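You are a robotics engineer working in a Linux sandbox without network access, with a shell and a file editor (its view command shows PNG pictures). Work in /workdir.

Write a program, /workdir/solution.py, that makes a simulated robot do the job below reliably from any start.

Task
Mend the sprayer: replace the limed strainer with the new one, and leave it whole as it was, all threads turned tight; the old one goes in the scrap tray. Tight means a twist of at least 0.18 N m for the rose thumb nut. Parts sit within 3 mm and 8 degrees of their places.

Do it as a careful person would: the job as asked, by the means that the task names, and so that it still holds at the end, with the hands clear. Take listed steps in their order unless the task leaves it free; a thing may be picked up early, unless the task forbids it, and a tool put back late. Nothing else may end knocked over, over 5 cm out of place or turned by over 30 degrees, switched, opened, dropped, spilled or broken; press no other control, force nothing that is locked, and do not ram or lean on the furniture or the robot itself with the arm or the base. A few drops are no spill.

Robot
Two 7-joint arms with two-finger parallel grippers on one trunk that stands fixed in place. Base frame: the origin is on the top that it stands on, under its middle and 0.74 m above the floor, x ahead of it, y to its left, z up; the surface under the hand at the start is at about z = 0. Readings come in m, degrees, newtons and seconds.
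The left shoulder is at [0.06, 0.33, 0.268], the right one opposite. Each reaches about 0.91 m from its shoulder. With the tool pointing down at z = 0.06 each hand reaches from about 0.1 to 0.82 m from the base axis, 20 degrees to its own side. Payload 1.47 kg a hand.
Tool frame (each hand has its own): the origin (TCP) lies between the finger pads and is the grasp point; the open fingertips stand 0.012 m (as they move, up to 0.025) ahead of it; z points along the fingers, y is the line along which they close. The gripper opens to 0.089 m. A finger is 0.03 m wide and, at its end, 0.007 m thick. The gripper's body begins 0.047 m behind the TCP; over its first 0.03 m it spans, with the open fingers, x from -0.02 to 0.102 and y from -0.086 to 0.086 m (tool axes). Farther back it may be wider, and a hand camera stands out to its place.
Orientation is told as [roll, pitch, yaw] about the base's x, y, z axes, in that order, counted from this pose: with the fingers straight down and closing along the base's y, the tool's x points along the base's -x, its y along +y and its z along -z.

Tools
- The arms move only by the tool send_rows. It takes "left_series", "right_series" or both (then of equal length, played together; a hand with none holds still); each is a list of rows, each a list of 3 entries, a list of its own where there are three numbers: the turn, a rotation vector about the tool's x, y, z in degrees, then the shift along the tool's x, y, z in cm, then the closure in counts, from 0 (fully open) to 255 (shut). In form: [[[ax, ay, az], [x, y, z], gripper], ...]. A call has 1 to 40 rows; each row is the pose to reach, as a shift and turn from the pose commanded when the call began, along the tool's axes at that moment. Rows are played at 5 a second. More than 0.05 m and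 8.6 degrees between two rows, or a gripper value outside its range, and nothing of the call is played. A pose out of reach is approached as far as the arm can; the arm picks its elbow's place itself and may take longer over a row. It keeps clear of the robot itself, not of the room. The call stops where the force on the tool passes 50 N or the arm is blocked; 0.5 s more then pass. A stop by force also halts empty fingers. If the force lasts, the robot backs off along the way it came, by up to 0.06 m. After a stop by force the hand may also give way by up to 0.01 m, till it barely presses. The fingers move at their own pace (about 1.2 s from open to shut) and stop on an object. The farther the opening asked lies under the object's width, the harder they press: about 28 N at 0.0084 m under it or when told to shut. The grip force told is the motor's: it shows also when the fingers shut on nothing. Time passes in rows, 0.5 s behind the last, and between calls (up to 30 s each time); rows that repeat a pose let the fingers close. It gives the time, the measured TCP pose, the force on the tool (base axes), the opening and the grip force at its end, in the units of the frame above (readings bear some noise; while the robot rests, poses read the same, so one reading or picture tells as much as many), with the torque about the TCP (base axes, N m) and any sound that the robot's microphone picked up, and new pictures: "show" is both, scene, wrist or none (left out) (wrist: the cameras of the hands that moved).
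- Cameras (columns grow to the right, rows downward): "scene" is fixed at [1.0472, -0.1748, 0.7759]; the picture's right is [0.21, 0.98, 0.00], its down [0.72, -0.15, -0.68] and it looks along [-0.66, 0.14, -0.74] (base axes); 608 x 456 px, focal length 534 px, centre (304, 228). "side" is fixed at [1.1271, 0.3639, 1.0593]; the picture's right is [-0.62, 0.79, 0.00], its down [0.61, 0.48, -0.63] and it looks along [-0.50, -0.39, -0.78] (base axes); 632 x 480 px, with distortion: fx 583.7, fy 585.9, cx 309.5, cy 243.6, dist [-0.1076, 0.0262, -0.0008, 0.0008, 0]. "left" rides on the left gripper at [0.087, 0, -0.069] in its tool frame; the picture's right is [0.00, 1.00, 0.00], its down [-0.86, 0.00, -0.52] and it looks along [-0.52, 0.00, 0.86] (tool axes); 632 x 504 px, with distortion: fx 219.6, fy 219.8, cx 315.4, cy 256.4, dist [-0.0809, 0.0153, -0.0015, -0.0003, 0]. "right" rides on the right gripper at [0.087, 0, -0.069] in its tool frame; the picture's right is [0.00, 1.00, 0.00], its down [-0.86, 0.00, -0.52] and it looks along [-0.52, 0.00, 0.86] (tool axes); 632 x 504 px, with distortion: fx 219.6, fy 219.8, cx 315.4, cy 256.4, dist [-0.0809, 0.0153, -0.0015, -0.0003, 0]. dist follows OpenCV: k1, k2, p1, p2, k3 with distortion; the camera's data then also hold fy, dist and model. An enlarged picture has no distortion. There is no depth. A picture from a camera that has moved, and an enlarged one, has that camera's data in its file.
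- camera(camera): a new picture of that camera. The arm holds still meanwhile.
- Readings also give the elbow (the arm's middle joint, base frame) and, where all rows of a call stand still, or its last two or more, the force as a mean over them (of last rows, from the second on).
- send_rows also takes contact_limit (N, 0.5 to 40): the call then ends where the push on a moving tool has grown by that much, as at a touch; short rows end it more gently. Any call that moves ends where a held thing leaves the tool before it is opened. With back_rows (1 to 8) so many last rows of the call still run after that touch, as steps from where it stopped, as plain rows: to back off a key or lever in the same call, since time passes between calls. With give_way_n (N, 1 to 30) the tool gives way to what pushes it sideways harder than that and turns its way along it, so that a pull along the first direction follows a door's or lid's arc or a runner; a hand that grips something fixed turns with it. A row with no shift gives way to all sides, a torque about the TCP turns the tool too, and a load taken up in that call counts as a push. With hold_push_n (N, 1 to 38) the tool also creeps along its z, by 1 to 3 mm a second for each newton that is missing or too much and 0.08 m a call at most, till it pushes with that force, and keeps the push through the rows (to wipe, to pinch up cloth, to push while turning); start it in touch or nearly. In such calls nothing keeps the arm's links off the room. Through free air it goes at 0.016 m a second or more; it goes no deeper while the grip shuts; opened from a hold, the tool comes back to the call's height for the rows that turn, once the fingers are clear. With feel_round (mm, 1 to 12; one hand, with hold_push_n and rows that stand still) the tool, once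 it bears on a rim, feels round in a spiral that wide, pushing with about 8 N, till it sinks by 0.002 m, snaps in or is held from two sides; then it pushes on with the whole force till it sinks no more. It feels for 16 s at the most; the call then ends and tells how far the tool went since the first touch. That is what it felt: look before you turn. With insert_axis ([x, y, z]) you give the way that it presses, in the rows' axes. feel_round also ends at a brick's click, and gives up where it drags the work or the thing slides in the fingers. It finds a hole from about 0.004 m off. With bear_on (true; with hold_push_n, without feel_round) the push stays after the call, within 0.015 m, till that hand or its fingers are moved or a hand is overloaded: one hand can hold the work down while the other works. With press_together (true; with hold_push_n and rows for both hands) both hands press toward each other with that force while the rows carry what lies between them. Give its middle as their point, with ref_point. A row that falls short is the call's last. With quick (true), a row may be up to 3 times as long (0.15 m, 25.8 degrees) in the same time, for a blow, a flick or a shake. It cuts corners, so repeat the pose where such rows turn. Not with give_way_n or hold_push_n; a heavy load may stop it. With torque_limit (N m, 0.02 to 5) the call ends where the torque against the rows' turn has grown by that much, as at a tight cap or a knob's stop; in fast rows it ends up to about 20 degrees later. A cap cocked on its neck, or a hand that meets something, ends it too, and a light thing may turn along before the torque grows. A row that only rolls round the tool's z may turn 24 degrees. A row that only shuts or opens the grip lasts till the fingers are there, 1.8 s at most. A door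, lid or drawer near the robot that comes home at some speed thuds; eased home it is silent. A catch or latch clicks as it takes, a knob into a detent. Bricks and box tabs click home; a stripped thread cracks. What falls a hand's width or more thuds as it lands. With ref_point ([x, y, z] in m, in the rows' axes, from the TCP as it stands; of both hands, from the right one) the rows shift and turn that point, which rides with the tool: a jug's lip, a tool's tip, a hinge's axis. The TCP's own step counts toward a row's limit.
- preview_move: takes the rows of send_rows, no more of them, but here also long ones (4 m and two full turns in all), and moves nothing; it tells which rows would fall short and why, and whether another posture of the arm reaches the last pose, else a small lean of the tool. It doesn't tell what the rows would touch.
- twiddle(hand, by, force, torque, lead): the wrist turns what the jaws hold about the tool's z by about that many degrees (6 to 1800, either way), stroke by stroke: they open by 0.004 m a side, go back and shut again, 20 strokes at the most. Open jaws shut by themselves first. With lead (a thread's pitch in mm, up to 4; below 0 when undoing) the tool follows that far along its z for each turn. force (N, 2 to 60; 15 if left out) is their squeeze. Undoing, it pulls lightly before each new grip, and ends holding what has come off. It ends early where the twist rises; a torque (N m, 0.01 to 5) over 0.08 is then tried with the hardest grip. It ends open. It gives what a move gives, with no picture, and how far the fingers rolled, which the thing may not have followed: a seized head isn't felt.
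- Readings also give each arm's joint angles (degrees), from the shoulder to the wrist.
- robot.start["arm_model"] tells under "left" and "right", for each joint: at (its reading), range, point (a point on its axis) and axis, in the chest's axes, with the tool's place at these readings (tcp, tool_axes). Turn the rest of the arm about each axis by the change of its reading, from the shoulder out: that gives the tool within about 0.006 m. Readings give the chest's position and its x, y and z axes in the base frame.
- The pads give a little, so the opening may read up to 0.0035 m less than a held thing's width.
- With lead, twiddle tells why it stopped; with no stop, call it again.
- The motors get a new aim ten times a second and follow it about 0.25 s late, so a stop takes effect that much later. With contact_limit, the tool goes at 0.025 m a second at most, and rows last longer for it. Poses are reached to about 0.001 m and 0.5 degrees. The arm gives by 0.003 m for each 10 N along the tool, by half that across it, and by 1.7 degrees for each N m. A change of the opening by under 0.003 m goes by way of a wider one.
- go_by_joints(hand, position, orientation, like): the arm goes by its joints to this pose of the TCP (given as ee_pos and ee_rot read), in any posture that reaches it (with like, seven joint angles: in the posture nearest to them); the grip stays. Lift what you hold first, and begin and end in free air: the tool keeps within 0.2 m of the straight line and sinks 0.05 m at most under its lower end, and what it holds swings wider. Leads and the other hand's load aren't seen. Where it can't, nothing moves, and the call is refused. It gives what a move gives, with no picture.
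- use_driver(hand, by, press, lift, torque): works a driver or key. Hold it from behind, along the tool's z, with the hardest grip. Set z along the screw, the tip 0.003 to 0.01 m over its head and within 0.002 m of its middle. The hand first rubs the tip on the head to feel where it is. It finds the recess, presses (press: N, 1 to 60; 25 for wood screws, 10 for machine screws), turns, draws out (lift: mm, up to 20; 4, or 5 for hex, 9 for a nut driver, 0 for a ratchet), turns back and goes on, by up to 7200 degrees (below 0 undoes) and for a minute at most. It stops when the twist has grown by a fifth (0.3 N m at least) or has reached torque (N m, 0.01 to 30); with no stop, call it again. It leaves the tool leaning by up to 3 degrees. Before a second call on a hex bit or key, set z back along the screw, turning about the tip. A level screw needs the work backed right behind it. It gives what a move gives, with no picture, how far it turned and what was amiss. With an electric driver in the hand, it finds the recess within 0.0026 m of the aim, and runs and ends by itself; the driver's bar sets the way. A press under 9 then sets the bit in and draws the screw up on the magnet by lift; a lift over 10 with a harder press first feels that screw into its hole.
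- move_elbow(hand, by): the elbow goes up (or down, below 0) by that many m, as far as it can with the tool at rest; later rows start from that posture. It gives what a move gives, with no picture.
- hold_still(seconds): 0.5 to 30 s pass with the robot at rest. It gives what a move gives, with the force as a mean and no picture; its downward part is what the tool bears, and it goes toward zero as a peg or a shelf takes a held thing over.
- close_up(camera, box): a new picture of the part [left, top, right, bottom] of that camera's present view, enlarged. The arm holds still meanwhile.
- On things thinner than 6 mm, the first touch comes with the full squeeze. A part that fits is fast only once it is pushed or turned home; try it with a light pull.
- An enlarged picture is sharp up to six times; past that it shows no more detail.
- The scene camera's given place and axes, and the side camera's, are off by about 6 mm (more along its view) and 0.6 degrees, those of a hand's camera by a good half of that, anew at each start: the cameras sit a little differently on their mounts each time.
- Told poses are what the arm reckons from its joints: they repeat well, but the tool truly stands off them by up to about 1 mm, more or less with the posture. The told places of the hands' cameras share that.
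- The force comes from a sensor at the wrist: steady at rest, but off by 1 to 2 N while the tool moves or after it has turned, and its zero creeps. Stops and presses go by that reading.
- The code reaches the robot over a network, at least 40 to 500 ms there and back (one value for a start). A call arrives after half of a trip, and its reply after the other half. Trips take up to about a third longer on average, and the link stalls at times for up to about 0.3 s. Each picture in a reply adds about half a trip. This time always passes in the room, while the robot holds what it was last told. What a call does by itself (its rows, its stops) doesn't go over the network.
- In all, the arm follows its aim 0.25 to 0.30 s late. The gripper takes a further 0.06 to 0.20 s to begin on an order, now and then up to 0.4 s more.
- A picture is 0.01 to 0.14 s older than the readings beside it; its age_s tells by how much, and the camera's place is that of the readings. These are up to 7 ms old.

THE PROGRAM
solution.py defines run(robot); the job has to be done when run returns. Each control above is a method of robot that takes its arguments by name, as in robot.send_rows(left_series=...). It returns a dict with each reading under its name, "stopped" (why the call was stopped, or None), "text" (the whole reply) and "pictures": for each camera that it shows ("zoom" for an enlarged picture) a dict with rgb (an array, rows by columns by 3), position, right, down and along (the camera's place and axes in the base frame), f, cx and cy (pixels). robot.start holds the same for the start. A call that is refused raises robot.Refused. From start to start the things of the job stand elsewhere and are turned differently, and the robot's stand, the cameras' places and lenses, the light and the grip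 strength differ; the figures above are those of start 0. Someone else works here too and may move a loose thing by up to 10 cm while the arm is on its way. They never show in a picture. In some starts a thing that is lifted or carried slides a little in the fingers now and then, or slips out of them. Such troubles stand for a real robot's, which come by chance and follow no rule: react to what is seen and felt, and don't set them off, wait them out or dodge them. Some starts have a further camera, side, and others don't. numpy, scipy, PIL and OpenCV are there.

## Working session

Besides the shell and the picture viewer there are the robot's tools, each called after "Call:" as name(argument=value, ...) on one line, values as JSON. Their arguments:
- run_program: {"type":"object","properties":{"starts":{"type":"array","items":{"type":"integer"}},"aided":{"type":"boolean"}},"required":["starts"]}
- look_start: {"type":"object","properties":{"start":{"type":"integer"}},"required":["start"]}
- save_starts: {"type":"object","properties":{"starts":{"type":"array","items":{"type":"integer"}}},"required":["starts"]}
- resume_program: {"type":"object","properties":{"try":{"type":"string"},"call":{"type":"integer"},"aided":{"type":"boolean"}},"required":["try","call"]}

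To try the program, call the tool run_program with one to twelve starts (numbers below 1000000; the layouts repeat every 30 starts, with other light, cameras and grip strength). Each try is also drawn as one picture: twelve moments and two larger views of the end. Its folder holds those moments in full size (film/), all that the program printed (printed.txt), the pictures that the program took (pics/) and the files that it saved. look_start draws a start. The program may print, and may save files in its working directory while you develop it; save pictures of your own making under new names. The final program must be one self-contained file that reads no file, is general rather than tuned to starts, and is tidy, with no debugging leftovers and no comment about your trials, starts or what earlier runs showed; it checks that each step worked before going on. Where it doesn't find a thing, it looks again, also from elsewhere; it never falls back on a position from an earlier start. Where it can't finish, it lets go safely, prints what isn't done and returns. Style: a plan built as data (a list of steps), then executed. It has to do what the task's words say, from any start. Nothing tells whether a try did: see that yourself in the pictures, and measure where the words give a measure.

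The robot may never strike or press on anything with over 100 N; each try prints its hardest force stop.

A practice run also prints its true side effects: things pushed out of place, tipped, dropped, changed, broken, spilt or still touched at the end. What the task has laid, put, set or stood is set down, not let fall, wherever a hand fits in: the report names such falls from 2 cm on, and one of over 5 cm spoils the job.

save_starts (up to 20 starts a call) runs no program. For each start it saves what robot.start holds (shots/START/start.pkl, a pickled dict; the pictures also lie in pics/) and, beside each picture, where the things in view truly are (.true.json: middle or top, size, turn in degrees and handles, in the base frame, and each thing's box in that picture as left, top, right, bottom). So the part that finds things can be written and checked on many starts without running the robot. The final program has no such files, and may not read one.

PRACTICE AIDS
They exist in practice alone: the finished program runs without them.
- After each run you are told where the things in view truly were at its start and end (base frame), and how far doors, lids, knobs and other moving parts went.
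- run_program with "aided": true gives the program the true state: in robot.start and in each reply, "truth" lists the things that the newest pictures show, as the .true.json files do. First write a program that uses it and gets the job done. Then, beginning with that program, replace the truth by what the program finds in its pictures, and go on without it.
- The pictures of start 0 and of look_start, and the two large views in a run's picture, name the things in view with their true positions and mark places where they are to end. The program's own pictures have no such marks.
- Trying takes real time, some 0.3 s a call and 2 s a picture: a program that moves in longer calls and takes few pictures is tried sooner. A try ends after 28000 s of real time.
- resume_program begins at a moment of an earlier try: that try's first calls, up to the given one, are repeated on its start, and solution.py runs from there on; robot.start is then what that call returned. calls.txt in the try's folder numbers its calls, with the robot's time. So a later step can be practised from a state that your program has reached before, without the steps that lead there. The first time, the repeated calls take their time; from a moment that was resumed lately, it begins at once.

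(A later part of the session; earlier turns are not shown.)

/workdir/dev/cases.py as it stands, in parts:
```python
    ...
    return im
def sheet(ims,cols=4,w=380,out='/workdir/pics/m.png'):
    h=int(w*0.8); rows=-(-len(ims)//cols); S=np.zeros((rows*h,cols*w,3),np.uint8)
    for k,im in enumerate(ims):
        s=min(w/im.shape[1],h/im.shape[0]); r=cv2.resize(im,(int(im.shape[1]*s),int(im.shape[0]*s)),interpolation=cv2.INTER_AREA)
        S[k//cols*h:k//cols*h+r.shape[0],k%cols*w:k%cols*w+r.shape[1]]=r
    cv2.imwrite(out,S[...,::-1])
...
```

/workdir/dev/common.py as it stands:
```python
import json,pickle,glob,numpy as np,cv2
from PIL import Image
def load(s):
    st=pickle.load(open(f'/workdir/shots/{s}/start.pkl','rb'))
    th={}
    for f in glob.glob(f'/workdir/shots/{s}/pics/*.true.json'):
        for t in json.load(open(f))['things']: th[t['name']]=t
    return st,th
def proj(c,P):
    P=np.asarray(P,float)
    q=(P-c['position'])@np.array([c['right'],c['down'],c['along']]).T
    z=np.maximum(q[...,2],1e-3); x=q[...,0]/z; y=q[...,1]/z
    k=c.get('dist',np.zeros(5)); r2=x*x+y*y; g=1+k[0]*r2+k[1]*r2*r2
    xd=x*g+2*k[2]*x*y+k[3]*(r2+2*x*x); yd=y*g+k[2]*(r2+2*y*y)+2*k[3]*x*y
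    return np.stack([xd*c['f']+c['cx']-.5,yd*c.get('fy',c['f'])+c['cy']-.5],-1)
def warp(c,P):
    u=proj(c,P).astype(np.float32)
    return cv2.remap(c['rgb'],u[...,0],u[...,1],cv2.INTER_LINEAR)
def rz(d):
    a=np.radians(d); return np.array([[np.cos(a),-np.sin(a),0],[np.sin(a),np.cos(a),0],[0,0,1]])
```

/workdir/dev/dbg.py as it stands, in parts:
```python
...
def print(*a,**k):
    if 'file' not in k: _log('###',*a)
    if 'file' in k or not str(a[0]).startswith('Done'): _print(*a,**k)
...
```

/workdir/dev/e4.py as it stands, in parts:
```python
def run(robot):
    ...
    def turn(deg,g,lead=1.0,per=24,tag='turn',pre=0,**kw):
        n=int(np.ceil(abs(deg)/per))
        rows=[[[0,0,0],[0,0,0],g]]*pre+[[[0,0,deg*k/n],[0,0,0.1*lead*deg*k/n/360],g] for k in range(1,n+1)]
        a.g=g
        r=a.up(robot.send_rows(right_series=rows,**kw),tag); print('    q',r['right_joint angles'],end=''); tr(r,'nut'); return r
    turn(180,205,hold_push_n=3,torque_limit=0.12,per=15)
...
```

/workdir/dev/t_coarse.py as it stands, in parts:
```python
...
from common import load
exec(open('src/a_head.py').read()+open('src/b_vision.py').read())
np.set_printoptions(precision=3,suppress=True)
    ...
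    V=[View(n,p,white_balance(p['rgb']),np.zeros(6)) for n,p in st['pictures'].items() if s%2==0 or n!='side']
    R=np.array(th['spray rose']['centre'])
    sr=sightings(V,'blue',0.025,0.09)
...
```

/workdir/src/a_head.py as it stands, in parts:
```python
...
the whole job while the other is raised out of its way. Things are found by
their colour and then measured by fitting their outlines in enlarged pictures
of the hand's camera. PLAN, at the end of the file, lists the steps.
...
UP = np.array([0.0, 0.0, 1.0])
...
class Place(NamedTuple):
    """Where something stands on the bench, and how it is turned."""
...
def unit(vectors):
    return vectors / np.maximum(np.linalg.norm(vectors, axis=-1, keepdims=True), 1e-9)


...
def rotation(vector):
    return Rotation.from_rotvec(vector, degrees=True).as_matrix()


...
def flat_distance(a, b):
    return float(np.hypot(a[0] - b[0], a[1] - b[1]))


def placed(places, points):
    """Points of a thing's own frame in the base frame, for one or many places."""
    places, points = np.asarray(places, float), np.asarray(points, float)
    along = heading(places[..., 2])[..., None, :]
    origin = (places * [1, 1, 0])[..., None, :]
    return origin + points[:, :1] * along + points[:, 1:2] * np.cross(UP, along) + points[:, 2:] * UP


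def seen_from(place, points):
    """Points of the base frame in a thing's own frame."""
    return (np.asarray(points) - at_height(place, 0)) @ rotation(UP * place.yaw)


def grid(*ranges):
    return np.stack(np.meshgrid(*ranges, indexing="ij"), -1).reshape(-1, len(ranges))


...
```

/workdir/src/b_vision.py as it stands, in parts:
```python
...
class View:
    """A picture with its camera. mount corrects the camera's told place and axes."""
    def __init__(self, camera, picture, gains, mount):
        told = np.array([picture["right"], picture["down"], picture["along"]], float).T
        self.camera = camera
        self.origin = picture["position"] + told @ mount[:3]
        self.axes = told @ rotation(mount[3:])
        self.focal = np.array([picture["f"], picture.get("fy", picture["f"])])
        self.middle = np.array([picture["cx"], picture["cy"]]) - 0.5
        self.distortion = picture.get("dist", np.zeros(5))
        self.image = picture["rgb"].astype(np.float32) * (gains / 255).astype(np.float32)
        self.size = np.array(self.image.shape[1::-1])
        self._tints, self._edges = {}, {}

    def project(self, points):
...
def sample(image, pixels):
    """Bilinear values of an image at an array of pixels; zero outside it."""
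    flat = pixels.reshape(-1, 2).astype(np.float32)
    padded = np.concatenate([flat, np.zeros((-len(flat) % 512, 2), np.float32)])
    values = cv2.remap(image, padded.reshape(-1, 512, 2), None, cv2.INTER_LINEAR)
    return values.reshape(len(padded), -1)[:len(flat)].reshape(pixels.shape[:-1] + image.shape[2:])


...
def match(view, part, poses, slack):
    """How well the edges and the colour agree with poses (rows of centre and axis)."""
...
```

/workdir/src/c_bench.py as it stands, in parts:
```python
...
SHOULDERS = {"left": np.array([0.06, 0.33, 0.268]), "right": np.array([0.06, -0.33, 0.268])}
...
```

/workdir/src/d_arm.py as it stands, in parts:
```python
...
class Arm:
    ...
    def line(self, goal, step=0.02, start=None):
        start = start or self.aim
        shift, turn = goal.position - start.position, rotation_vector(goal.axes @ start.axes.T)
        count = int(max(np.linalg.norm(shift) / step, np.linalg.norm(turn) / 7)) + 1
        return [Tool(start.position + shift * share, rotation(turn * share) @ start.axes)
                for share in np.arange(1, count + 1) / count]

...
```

View /workdir/runs/010_start7/film.png

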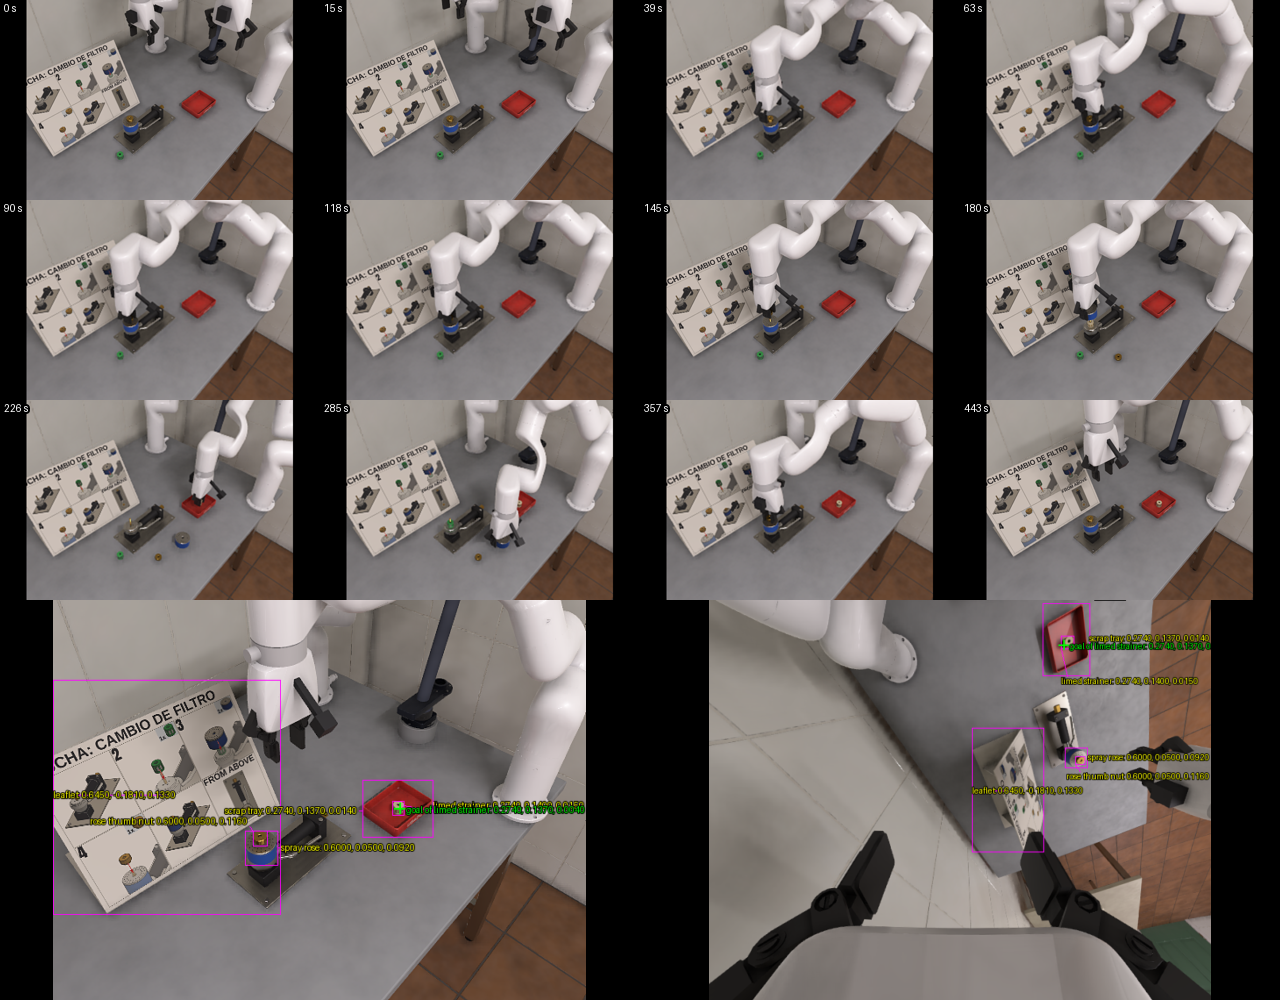

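```bash
cd /workdir && grep -l "leant" runs/*/log.txt; cat > /tmp/v2.py <<'EOF'
import sys,time; sys.path.insert(0,'dev')
from common import load
exec(open('src/a_head.py').read()+open('src/b_vision.py').read())
np.set_printoptions(precision=3,suppress=True,linewidth=200)
ims=[]
for s in range(20):
    st,th=load(s)
    R=th['spray rose']; P=Place(*R['centre'][:2],R['yaw']+90)
    xs,ys=np.arange(-1.0,1.1,0.006),np.arange(0.8,-0.7,-0.006)
    pts=grid(ys,xs,[0.])[:,[1,0,2]]
    acc=[]
    for n in ('scene','side'):
        if n in st['pictures']:
            v=View(n,st['pictures'][n],np.ones(3),np.zeros(6)); acc.append(sample(v.image,v.project(placed(P,pts))).reshape(len(ys),len(xs),3))
    im=acc[0] if len(acc)==1 else np.where(acc[0].sum(2,keepdims=True)>0,acc[0],acc[1])
    im=np.ascontiguousarray((np.clip(im,0,1)*255).astype(np.uint8))
    sh=seen_from(P,[[0.06,0.33,0],[0.06,-0.33,0],[0,0,0]])
    for p in sh: cv2.circle(im,(int((p[0]+1)/.006),int((0.8-p[1])/.006)),4,(255,0,255),-1)
    for y in (0.4,0.6): cv2.line(im,(0,int((0.8-y)/.006)),(20,int((0.8-y)/.006)),(0,255,0),1)
    cv2.putText(im,str(s),(5,20),0,0.7,(255,255,0),2); ims.append(im)
    print(s,'yaw',P.yaw,'L',sh[0,:2],'R',sh[1,:2],'cam',seen_from(P,st['pictures']['scene']['position']),'q',np.round(st['left_joint angles'][:4]),np.round(st['right_joint angles'][:4]))
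cv2.imwrite('pics/m.png',np.vstack([np.hstack(ims[k:k+5]) for k in range(0,20,5)])[...,::-1])
EOF
python3 /tmp/v2.py
```

```text
runs/010_start7/log.txt
0 yaw 0.0 L [-0.34  0.38] R [-0.34 -0.28] cam [ 0.647 -0.125  0.776] q [ 49. -16. -11. 110.] [ 84. -25. -50. 118.]
1 yaw 180.0 L [ 0.54 -0.28] R [0.54 0.38] cam [-0.619 -0.623  1.016] q [ 67. -41. -27. 123.] [ 44. -22.  -9. 116.]
2 yaw 0.0 L [-0.34  0.38] R [-0.34 -0.28] cam [ 0.577 -0.472  0.732] q [ 34. -12.   3. 101.] [ 75. -40. -44. 126.]
3 yaw 180.0 L [ 0.54 -0.28] R [0.54 0.38] cam [-0.548 -0.378  0.64 ] q [ 59. -42. -22. 123.] [ 52. -17. -14. 106.]
4 yaw -90.0 L [-0.28 -0.14] R [ 0.38 -0.14] cam [ 0.715 -0.774  0.911] q [ 38. -20. -16. 124.] [ 82. -28. -48. 121.]
5 yaw 180.0 L [ 0.54 -0.28] R [0.54 0.38] cam [-0.468 -0.268  0.862] q [ 57. -40. -34. 131.] [ 42. -16.   6. 111.]
6 yaw 90.0 L [0.48 0.04] R [-0.18  0.04] cam [ 0.654 -0.479  0.686] q [39.  1.  7. 89.] [-65. -23.  29. 118.]
7 yaw 180.0 L [ 0.54 -0.28] R [0.54 0.38] cam [-0.364 -0.496  0.819] q [ 58. -40. -22. 120.] [ 53. -17. -15. 121.]
8 yaw -45.0 L [-0.391  0.226] R [ 0.076 -0.241] cam [-0.437 -0.326  0.705] q [45. -4. 10. 92.] [-54. -24.  14. 115.]
9 yaw -90.0 L [-0.48 -0.19] R [ 0.18 -0.19] cam [0.874 0.066 0.635] q [51. -2.  5. 88.] [-64. -23.  30. 118.]
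10 yaw 180.0 L [ 0.44 -0.28] R [0.44 0.38] cam [-0.521 -0.513  0.625] q [ 62. -44. -24. 124.] [ 47. -18. -10. 116.]
11 yaw 180.0 L [ 0.54 -0.28] R [0.54 0.38] cam [-0.46  -0.2    0.852] q [ 70. -35. -40. 123.] [ 45. -20.  -9. 117.]
12 yaw 0.0 L [-0.44  0.38] R [-0.44 -0.28] cam [ 0.822 -0.58   0.973] q [ 34. -23.  -2. 122.] [ 74. -44. -40. 122.]
13 yaw -90.0 L [-0.43 -0.19] R [ 0.23 -0.19] cam [0.802 0.031 0.627] q [49. -5.  5. 96.] [-52. -51.  29. 129.]
14 yaw -90.0 L [-0.48 -0.19] R [ 0.18 -0.19] cam [-0.511 -0.407  0.642] q [43. -4. 11. 94.] [-52. -41.  21. 127.]
15 yaw 180.0 L [ 0.54 -0.28] R [0.54 0.38] cam [-0.322 -0.473  0.832] q [ 60. -27. -22. 119.] [ 41. -22.  -7. 117.]
16 yaw 0.0 L [-0.44  0.38] R [-0.44 -0.28] cam [ 0.796 -0.208  1.18 ] q [ 46. -12.  -7. 104.] [ 64. -38. -25. 118.]
17 yaw 225.0 L [ 0.025 -0.241] R [0.491 0.226] cam [-0.67  -0.105  0.685] q [-50. -31.  23. 125.] [34. 12.  9. 89.]
18 yaw 0.0 L [-0.34  0.38] R [-0.34 -0.28] cam [ 0.604 -0.203  0.854] q [ 48. -16. -10. 109.] [ 62. -35. -24. 125.]
19 yaw -45.0 L [-0.391  0.226] R [ 0.076 -0.241] cam [0.862 0.05  0.65 ] q [42.  3.  5. 84.] [-56. -24.  32. 123.]
```

View /workdir/pics/m.png

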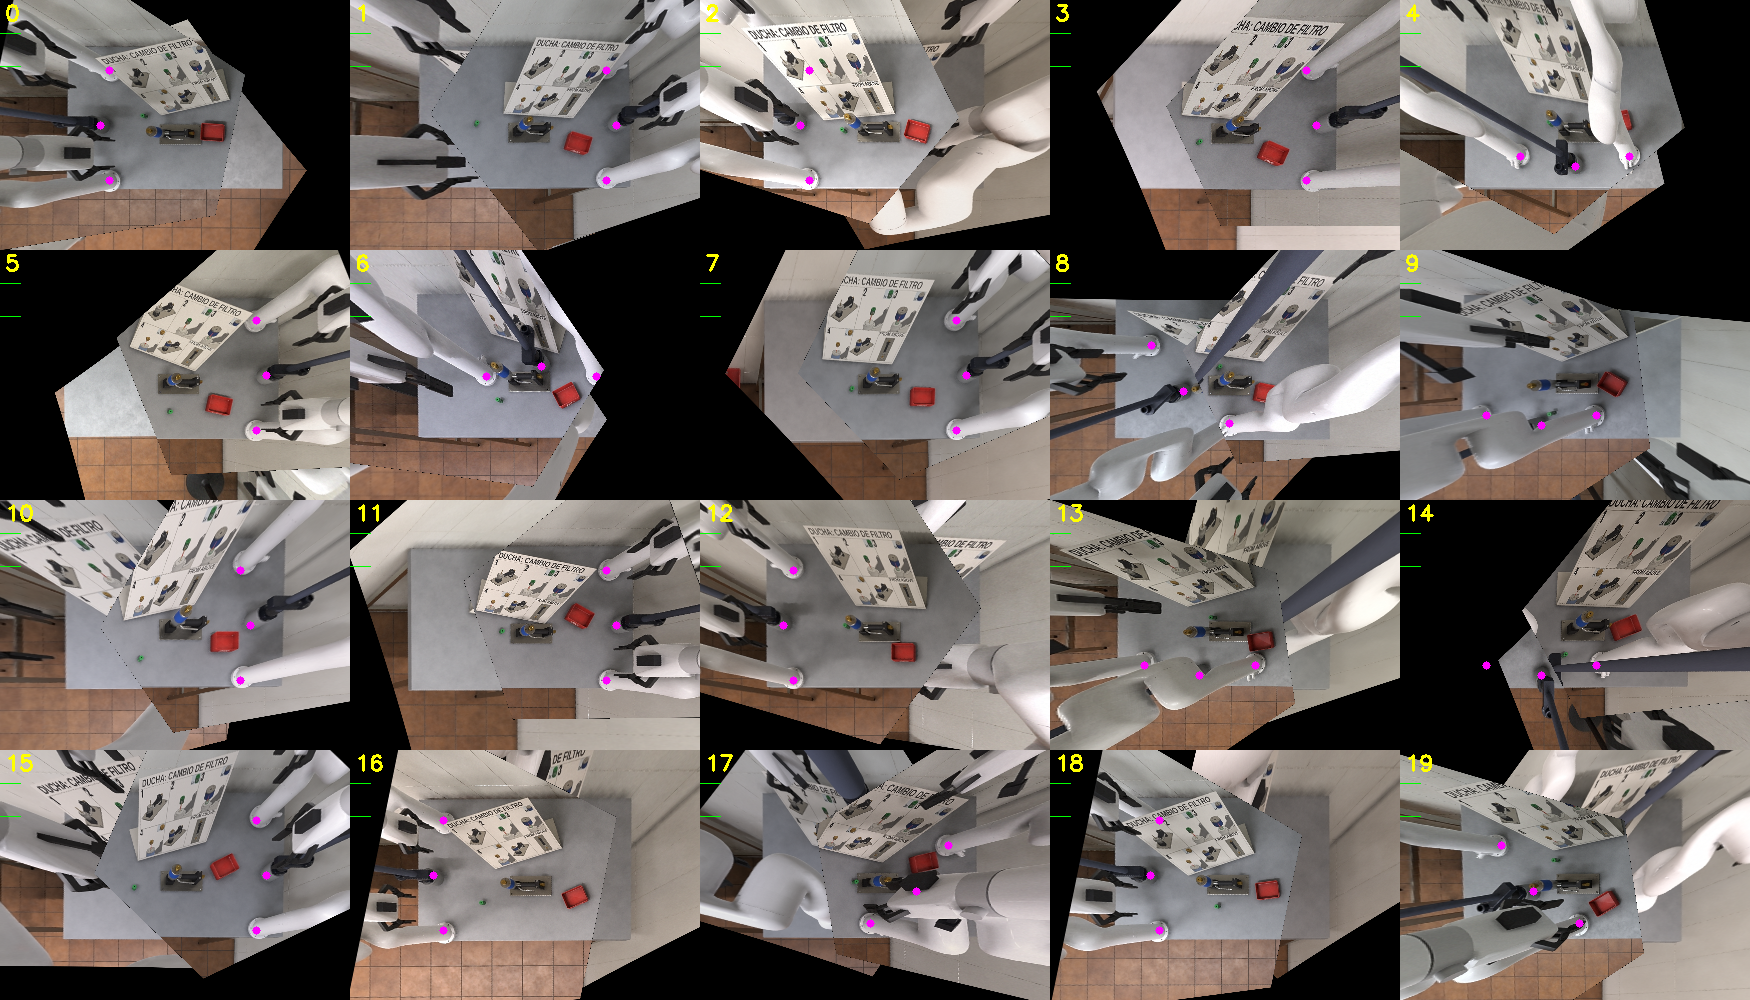

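```bash
cd /workdir && ls dev; cat > dev/fk.py <<'EOF'
def fk(model,q,chest):
    """returns list of (point,axis) per joint and tcp in base frame"""
    R=np.eye(3); t=np.zeros(3); out=[]
    for j,a in zip(model['joints'],q):
        p=R@np.array(j['point'])+t; ax=R@np.array(j['axis']); out.append((p+chest,ax))
        r=rotation(ax*(a-j['at'])); R=r@R; t=r@(t-p)+p
    return out,R@np.array(model['tcp'])+t+chest
EOF
cat > /tmp/v2.py <<'EOF'
import sys,time,re,glob; sys.path.insert(0,'dev')
from common import load
exec(''.join(open(f'/workdir/src/{n}.py').read() for n in ('a_head','b_vision','c_bench','d_arm'))); exec(open('dev/fk.py').read())
np.set_printoptions(precision=3,suppress=True,linewidth=200)
st,th=load(7); print(st['arm_model']['right'])
for side in ('left','right'):
    J,t=fk(st['arm_model'][side],st[side+'_joint angles'],np.array(st['chest position'])); print(side,J[3],st[side+'_elbow'],t,st[side+'_ee_pos'])
J,t=fk(st['arm_model']['right'],[43,-22,-9,111,-4,91,-137],np.array(st['chest position'])); print(J[3],t)
ims=[]
for s,cam in ((4,'scene'),(7,'side'),(1,'scene'),(16,'scene'),(12,'scene'),(0,'side')):
    st,th=load(s); v=View(cam,st['pictures'][cam],np.ones(3),np.zeros(6)); im=st['pictures'][cam]['rgb'].copy()
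    for side in ('left','right'):
        J,t=fk(st['arm_model'][side],st[side+'_joint angles'],np.array(st['chest position']))
        e=np.array(st[side+'_elbow'])
        for k in range(-3,4): cv2.circle(im,v.project(e+0.05*k*J[3][1]).astype(int).tolist(),3,(255,0,0) if k>0 else (0,0,255) if k<0 else (0,255,0),-1)
    R=th['spray rose']; P=Place(*R['centre'][:2],R['yaw']+90)
    for y,z,c in ((0.52,0,(255,255,0)),(0.55,-0.74,(0,255,255))):
        for p in v.project(placed(P,grid(np.arange(-2,1,0.1),[y],[z]))): cv2.circle(im,p.astype(int).tolist(),2,c,-1)
    ims.append(cv2.resize(im,(608,456)))
cv2.imwrite('pics/m.png',np.vstack([np.hstack(ims[k:k+3]) for k in (0,3)])[...,::-1])
EOF
python3 /tmp/v2.py
```

```text
cal0.npy
cases.py
common.py
dbg.py
e1.py
e2.py
e3.py
e4.py
e5.py
ed.py
lib0.py
m2.py
meas.py
resume.py
t_cam.py
t_cam2.py
t_cases.py
t_coarse.py
t_false.py
t_geo.py
t_plan.py
t_tray.py
{'at': [53.42, -17.13, -15.13, 121.3, -4.54, 75.31, -139.89], 'range': [[-175.0, 175.0], [-116.0, 118.0], [-175.0, 175.0], [-3.0, 181.0], [-175.0, 175.0], [-95.0, 178.0], [-175.0, 175.0]], 'point': [[0.06, -0.33, 0.0], [0.06, -0.33, 0.0], [0.0086, -0.3993, 0.28], [0.0484, -0.3686, 0.295], [0.3208, -0.1473, 0.2829], [0.3208, -0.1473, 0.2829], [0.379, -0.0983, 0.1859]], 'axis': [[0.0, 0.0, 1.0], [-0.8031, 0.5959, 0.0], [-0.1755, -0.2365, 0.9556], [-0.6266, 0.7756, 0.0769], [0.74, 0.623, -0.2535], [-0.6439, 0.7651, 0.0003], [-0.0001, 0.0003, -1.0]], 'slides': [False, False, False, False, False, False, False], 'tcp': [0.379, -0.0983, 0.0361], 'tool_axes': [[-1.0, 0.0003, 0.0001], [0.0003, 1.0, 0.0003], [-0.0001, 0.0003, -1.0]]}Traceback (most recent call last):
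  File "/tmp/v2.py", line 7, in <module>
    J,t=fk(st['arm_model'][side],st[side+'_joint angles'],np.array(st['chest position'])); print(side,J[3],st[side+'_elbow'],t,st[side+'_ee_pos'])
        ~~^^^^^^^^^^^^^^^^^^^^^^^^^^^^^^^^^^^^^^^^^^^^^^^^^^^^^^^^^^^^^^^^^^^^^^^^^^^^^^^
  File "<string>", line 4, in fk
KeyError: 'joints'
```

View /workdir/pics/m.png

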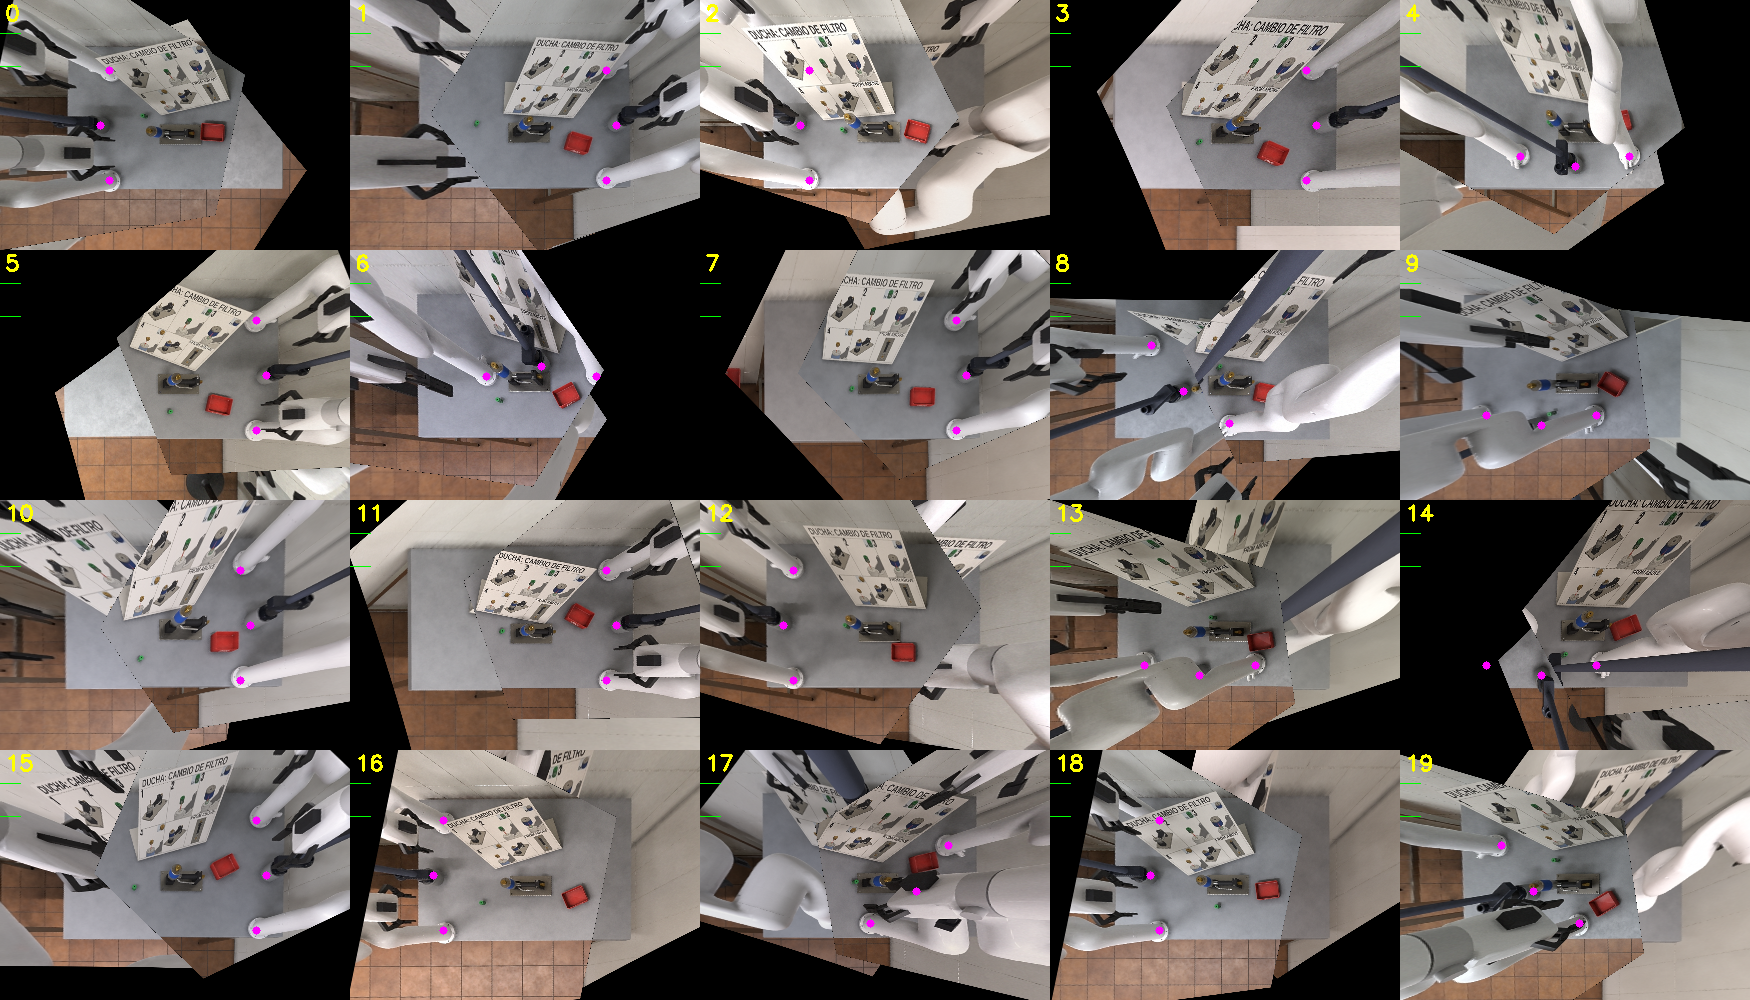

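```bash
cd /workdir && cat > dev/fk.py <<'EOF'
def fk(model,q,chest):
    """returns list of (point,axis) per joint and tcp in base frame"""
    R=np.eye(3); t=np.zeros(3); out=[]
    for pt,axis,at,a in zip(model['point'],model['axis'],model['at'],q):
        p=R@np.array(pt)+t; ax=R@np.array(axis); out.append((p+chest,ax))
        r=rotation(ax*(a-at)); R=r@R; t=r@(t-p)+p
    return out,R@np.array(model['tcp'])+t+chest
EOF
python3 /tmp/v2.py | tail -3
```

```text
left (array([-0.002,  0.468,  0.524]), array([ 0.645,  0.727, -0.236])) [-0.0019, 0.4679, 0.524] [0.322 0.224 0.399] [0.3214, 0.2233, 0.3996]
right (array([ 0.048, -0.368,  0.563]), array([-0.627,  0.776,  0.077])) [0.0481, -0.369, 0.563] [ 0.379 -0.098  0.304] [0.379, -0.0984, 0.3037]
(array([ 0.02 , -0.378,  0.559]), array([-0.568,  0.821,  0.059])) [ 0.367 -0.148  0.394]
```

View /workdir/pics/m.png

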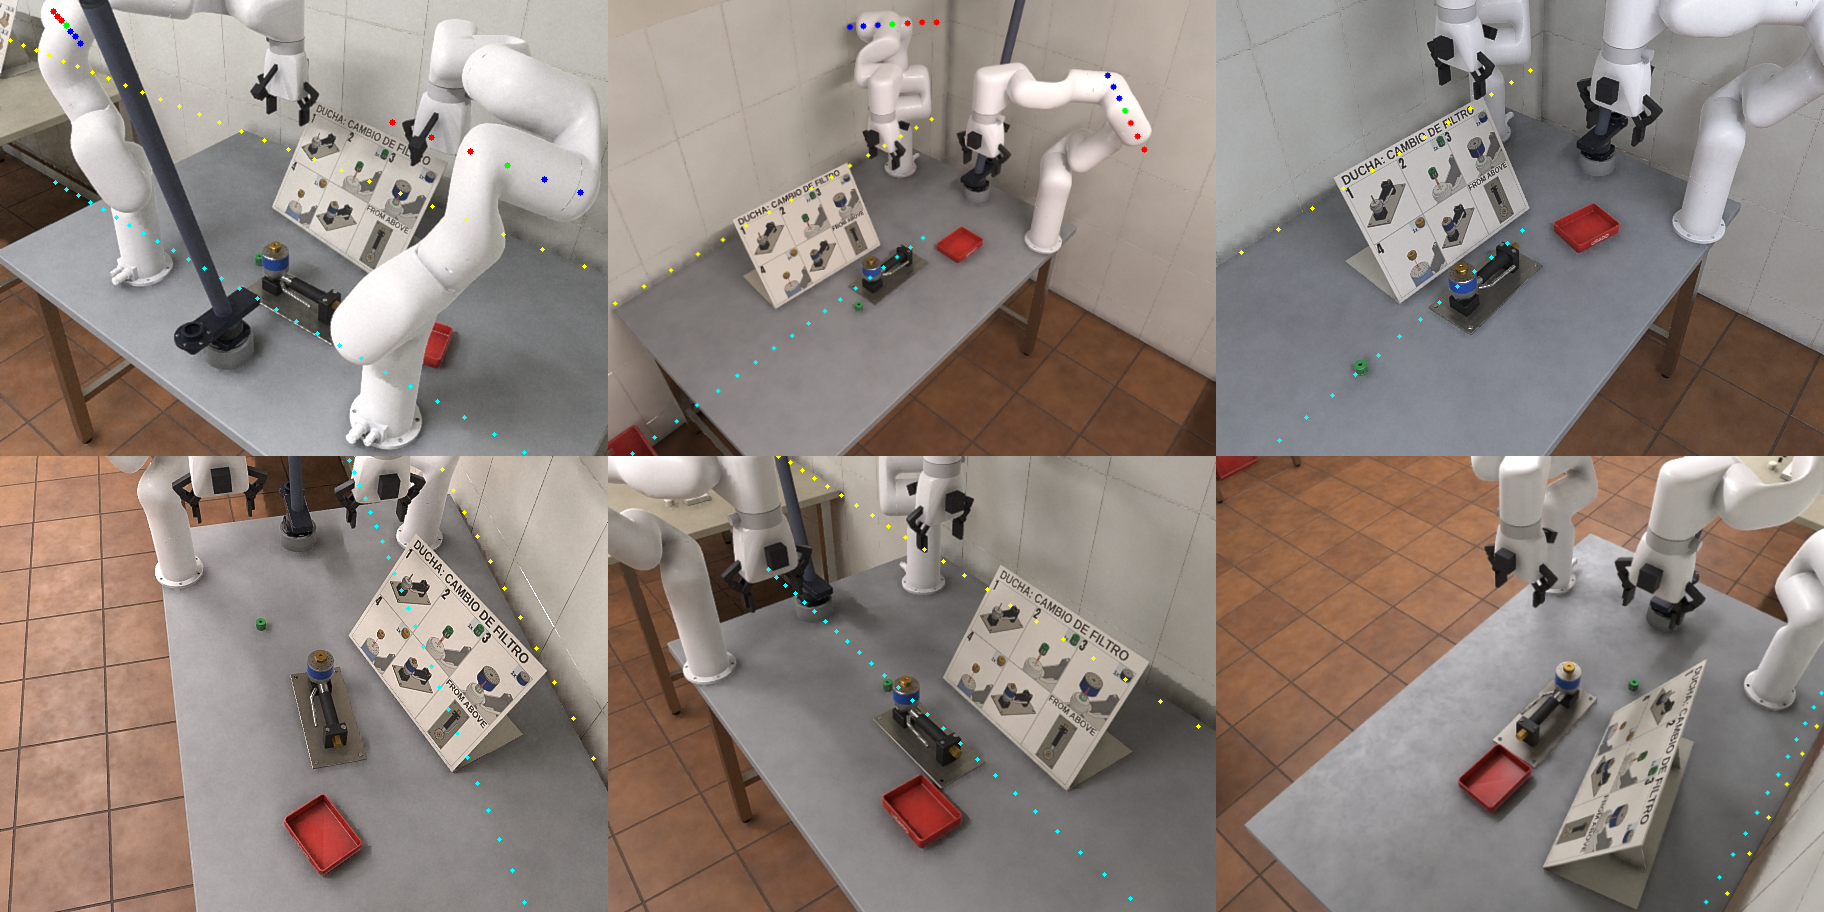

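```bash
cd /workdir && cat > dev/t_elbow.py <<'EOF'
import sys,time,re,glob; sys.path.insert(0,'dev')
from common import load
exec(''.join(open(f'/workdir/src/{n}.py').read() for n in ('a_head','b_vision','c_bench','d_arm'))); exec(open('dev/fk.py').read())
np.set_printoptions(precision=3,suppress=True,linewidth=200)
def info(st,P,side,q):
    J,t=fk(st['arm_model'][side],q,np.array(st['chest position']))
    S,E,W=J[1][0],J[3][0],J[5][0]; line=unit(W-S); up=unit(UP-line*line[2]); left=np.cross(up,line)
    sw=np.degrees(np.arctan2((E-S)@left,(E-S)@up))
    b=seen_from(P,[E-0.085*J[3][1],E+0.03*J[3][1]]).max(0)+0.05
    return sw,0.55-b[1],0.88-b[0],(E-S)@unit(line*[1,1,0])
if len(sys.argv)==1:
  for s in range(20):
    st,th=load(s); R=th['spray rose']; P=Place(*R['centre'][:2],R['yaw']+90)
    print(s,*[f"{side[0]} {np.array(info(st,P,side,st[side+'_joint angles']))} d{flat_distance(st[side+'_ee_pos'],SHOULDERS[side]):.2f} z{st[side+'_ee_pos'][2]:.2f}" for side in SHOULDERS])
for run in sys.argv[1:]:
    s=int(run.split('start')[1])%30; st,th=load(s); R=th['spray rose']; P=Place(*R['centre'][:2],R['yaw']+90)
    D={'l':[],'r':[]}
    for l in open(f'runs/{run}/log.txt'):
        m=re.match(r'\[(\d+) [\d.]+\] +([lr]) .* q (\[[^]]*\])',l)
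        if m: D[m[2]].append((int(m[1]),*info(st,P,{'l':'left','r':'right'}[m[2]],eval(m[3]))))
    for k,v in D.items():
        v=np.array(v)
        if len(v): print(run,k,len(v),'swivel',v[::max(len(v)//10,1),1].round(),'range',v[:,1].min().round(),v[:,1].max().round(),'wall',v[:,2].min().round(3),v[:,3].min().round(3),'back',v[:,4].min().round(3))
EOF
python3 dev/t_elbow.py; python3 dev/t_elbow.py $(cd runs; ls -d 008* 010*)
```

```text
0 l [ 4.246  0.068  1.163 -0.027] d0.40 z0.37 r [-24.999   0.853   1.091  -0.003] d0.41 z0.31
1 l [33.69   0.879  0.192 -0.083] d0.29 z0.37 r [-5.273  0.003  0.236 -0.056] d0.37 z0.36
2 l [-0.901  0.094  1.159 -0.007] d0.41 z0.40 r [-39.884   0.922   1.127  -0.028] d0.35 z0.32
3 l [31.672  0.869  0.169 -0.1  ] d0.27 z0.39 r [-6.186  0.018  0.259 -0.03 ] d0.39 z0.40
4 l [ 7.234  0.661  1.076 -0.045] d0.38 z0.30 r [-27.699   0.57    0.275  -0.011] d0.39 z0.30
5 l [33.388  0.858  0.19  -0.069] d0.32 z0.31 r [ 2.234  0.047  0.243 -0.029] d0.40 z0.36
6 l [0.15  0.439 0.37  0.057] d0.48 z0.39 r [16.541  0.401  0.908 -0.041] d0.38 z0.34
7 l [28.918  0.856  0.173 -0.097] d0.28 z0.40 r [-5.875  0.016  0.26  -0.032] d0.39 z0.30
8 l [-0.846  0.253  1.183  0.034] d0.45 z0.40 r [ 9.134  0.687  0.818 -0.063] d0.36 z0.38
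9 l [-0.184  0.641  1.225  0.045] d0.46 z0.41 r [15.878  0.681  0.657 -0.039] d0.38 z0.34
10 l [35.481  0.882  0.27  -0.095] d0.27 z0.38 r [-4.283  0.018  0.352 -0.036] d0.39 z0.34
11 l [32.667  0.853  0.229 -0.039] d0.35 z0.33 r [-4.632  0.009  0.242 -0.049] d0.38 z0.35
12 l [ 1.178  0.055  1.309 -0.068] d0.36 z0.33 r [-45.781   0.937   1.233  -0.026] d0.33 z0.35
13 l [-0.677  0.652  1.188  0.026] d0.45 z0.39 r [46.805  0.778  0.704 -0.071] d0.27 z0.36
14 l [-1.191  0.652  1.234  0.03 ] d0.45 z0.40 r [26.674  0.754  0.719 -0.11 ] d0.28 z0.36
15 l [15.926  0.805  0.208 -0.066] d0.35 z0.36 r [-3.916  0.005  0.23  -0.06 ] d0.36 z0.36
16 l [ 2.286  0.084  1.254 -0.01 ] d0.41 z0.38 r [-30.126   0.897   1.255  -0.083] d0.30 z0.40
17 l [-18.493   0.63    0.677  -0.077] d0.34 z0.34 r [-2.154  0.177  0.448  0.113] d0.54 z0.30
18 l [ 3.897  0.069  1.164 -0.026] d0.40 z0.37 r [-23.489   0.882   1.157  -0.085] d0.32 z0.35
19 l [0.31  0.246 1.153 0.067] d0.48 z0.41 r [17.038  0.671  0.8   -0.04 ] d0.38 z0.31
008_start1 l 172 swivel [-23. -63. -63. -62. -61. -38. -30. -42. -41. -49. -44.] range -63.0 -12.0 wall 0.479 0.039 back 0.005
008_start1 r 1 swivel [-9.] range -9.0 -9.0 wall 0.024 0.277 back -0.005
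008_start16 l 1 swivel [9.] range 9.0 9.0 wall 0.074 1.26 back -0.005
008_start16 r 201 swivel [ 9. 40. 32.  6. 37. 31. 19. 30. 35. 63. 16.] range 1.0 78.0 wall 0.505 0.981 back -0.006
008_start2 l 1 swivel [4.] range 4.0 4.0 wall 0.081 1.167 back -0.009
008_start2 r 84 swivel [-7. -1.  1. -0. -0. -0.  1.  0.  3. -2. -0.] range -7.0 6.0 wall 0.636 0.874 back -0.067
008_start3 l 170 swivel [-19. -57. -57. -56. -56. -43. -43. -41. -41. -11.] range -58.0 -11.0 wall 0.491 0.107 back -0.01
008_start3 r 1 swivel [-12.] range -12.0 -12.0 wall 0.021 0.28 back -0.002
008_start4 l 159 swivel [ -5. -43. -42. -41. -42. -35. -34.  27.  27.  17.  20.] range -45.0 71.0 wall 0.389 0.828 back -0.099
008_start4 r 1 swivel [-29.] range -29.0 -29.0 wall 0.574 0.336 back 0.007
008_start6 l 1 swivel [4.] range 4.0 4.0 wall 0.427 0.311 back -0.009
008_start6 r 77 swivel [ 69.  32.  65.  63. -19. -20.  65. -20. -20. -14. -24.] range -25.0 69.0 wall 0.19 0.922 back -0.245
010_start13 l 173 swivel [ 0.  2.  3.  1.  9. 43.  5. -4.  6.  4.  3.] range -4.0 43.0 wall 0.522 0.989 back 0.029
010_start13 r 1 swivel [27.] range 27.0 27.0 wall 0.701 0.562 back 0.004
010_start15 l 190 swivel [-16. -53. -52. -51. -51. -40. -32. -29. -27. -47.] range -53.0 -9.0 wall 0.498 0.209 back 0.081
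010_start15 r 1 swivel [-8.] range -8.0 -8.0 wall 0.025 0.276 back -0.007
010_start17 l 185 swivel [-44. -29.  22.   4. -33.  32. -35. -31. -38. -56. -49.] range -58.0 35.0 wall 0.482 0.517 back -0.19
010_start17 r 1 swivel [-2.] range -2.0 -2.0 wall 0.199 0.292 back -0.004
010_start2 l 1 swivel [4.] range 4.0 4.0 wall 0.081 1.167 back -0.009
010_start2 r 177 swivel [-7.  0. -0. -1.  3. -0. -1.  0.  0. -1. -1.] range -7.0 6.0 wall 0.636 0.874 back -0.069
010_start6 l 1 swivel [4.] range 4.0 4.0 wall 0.427 0.311 back -0.009
010_start6 r 129 swivel [ 65.  32.  48.  48. -37. -38. -41.  31.  59.  62.  62.] range -43.0 69.0 wall 0.192 0.734 back -0.243
010_start7 l 177 swivel [-18. -56. -55. -55. -49. -47. -40. -38. -37.  -9. -41.] range -56.0 -9.0 wall 0.493 0.072 back 0.004
010_start7 r 2 swivel [-6. -9.] range -9.0 -6.0 wall 0.002 0.233 back -0.058
```

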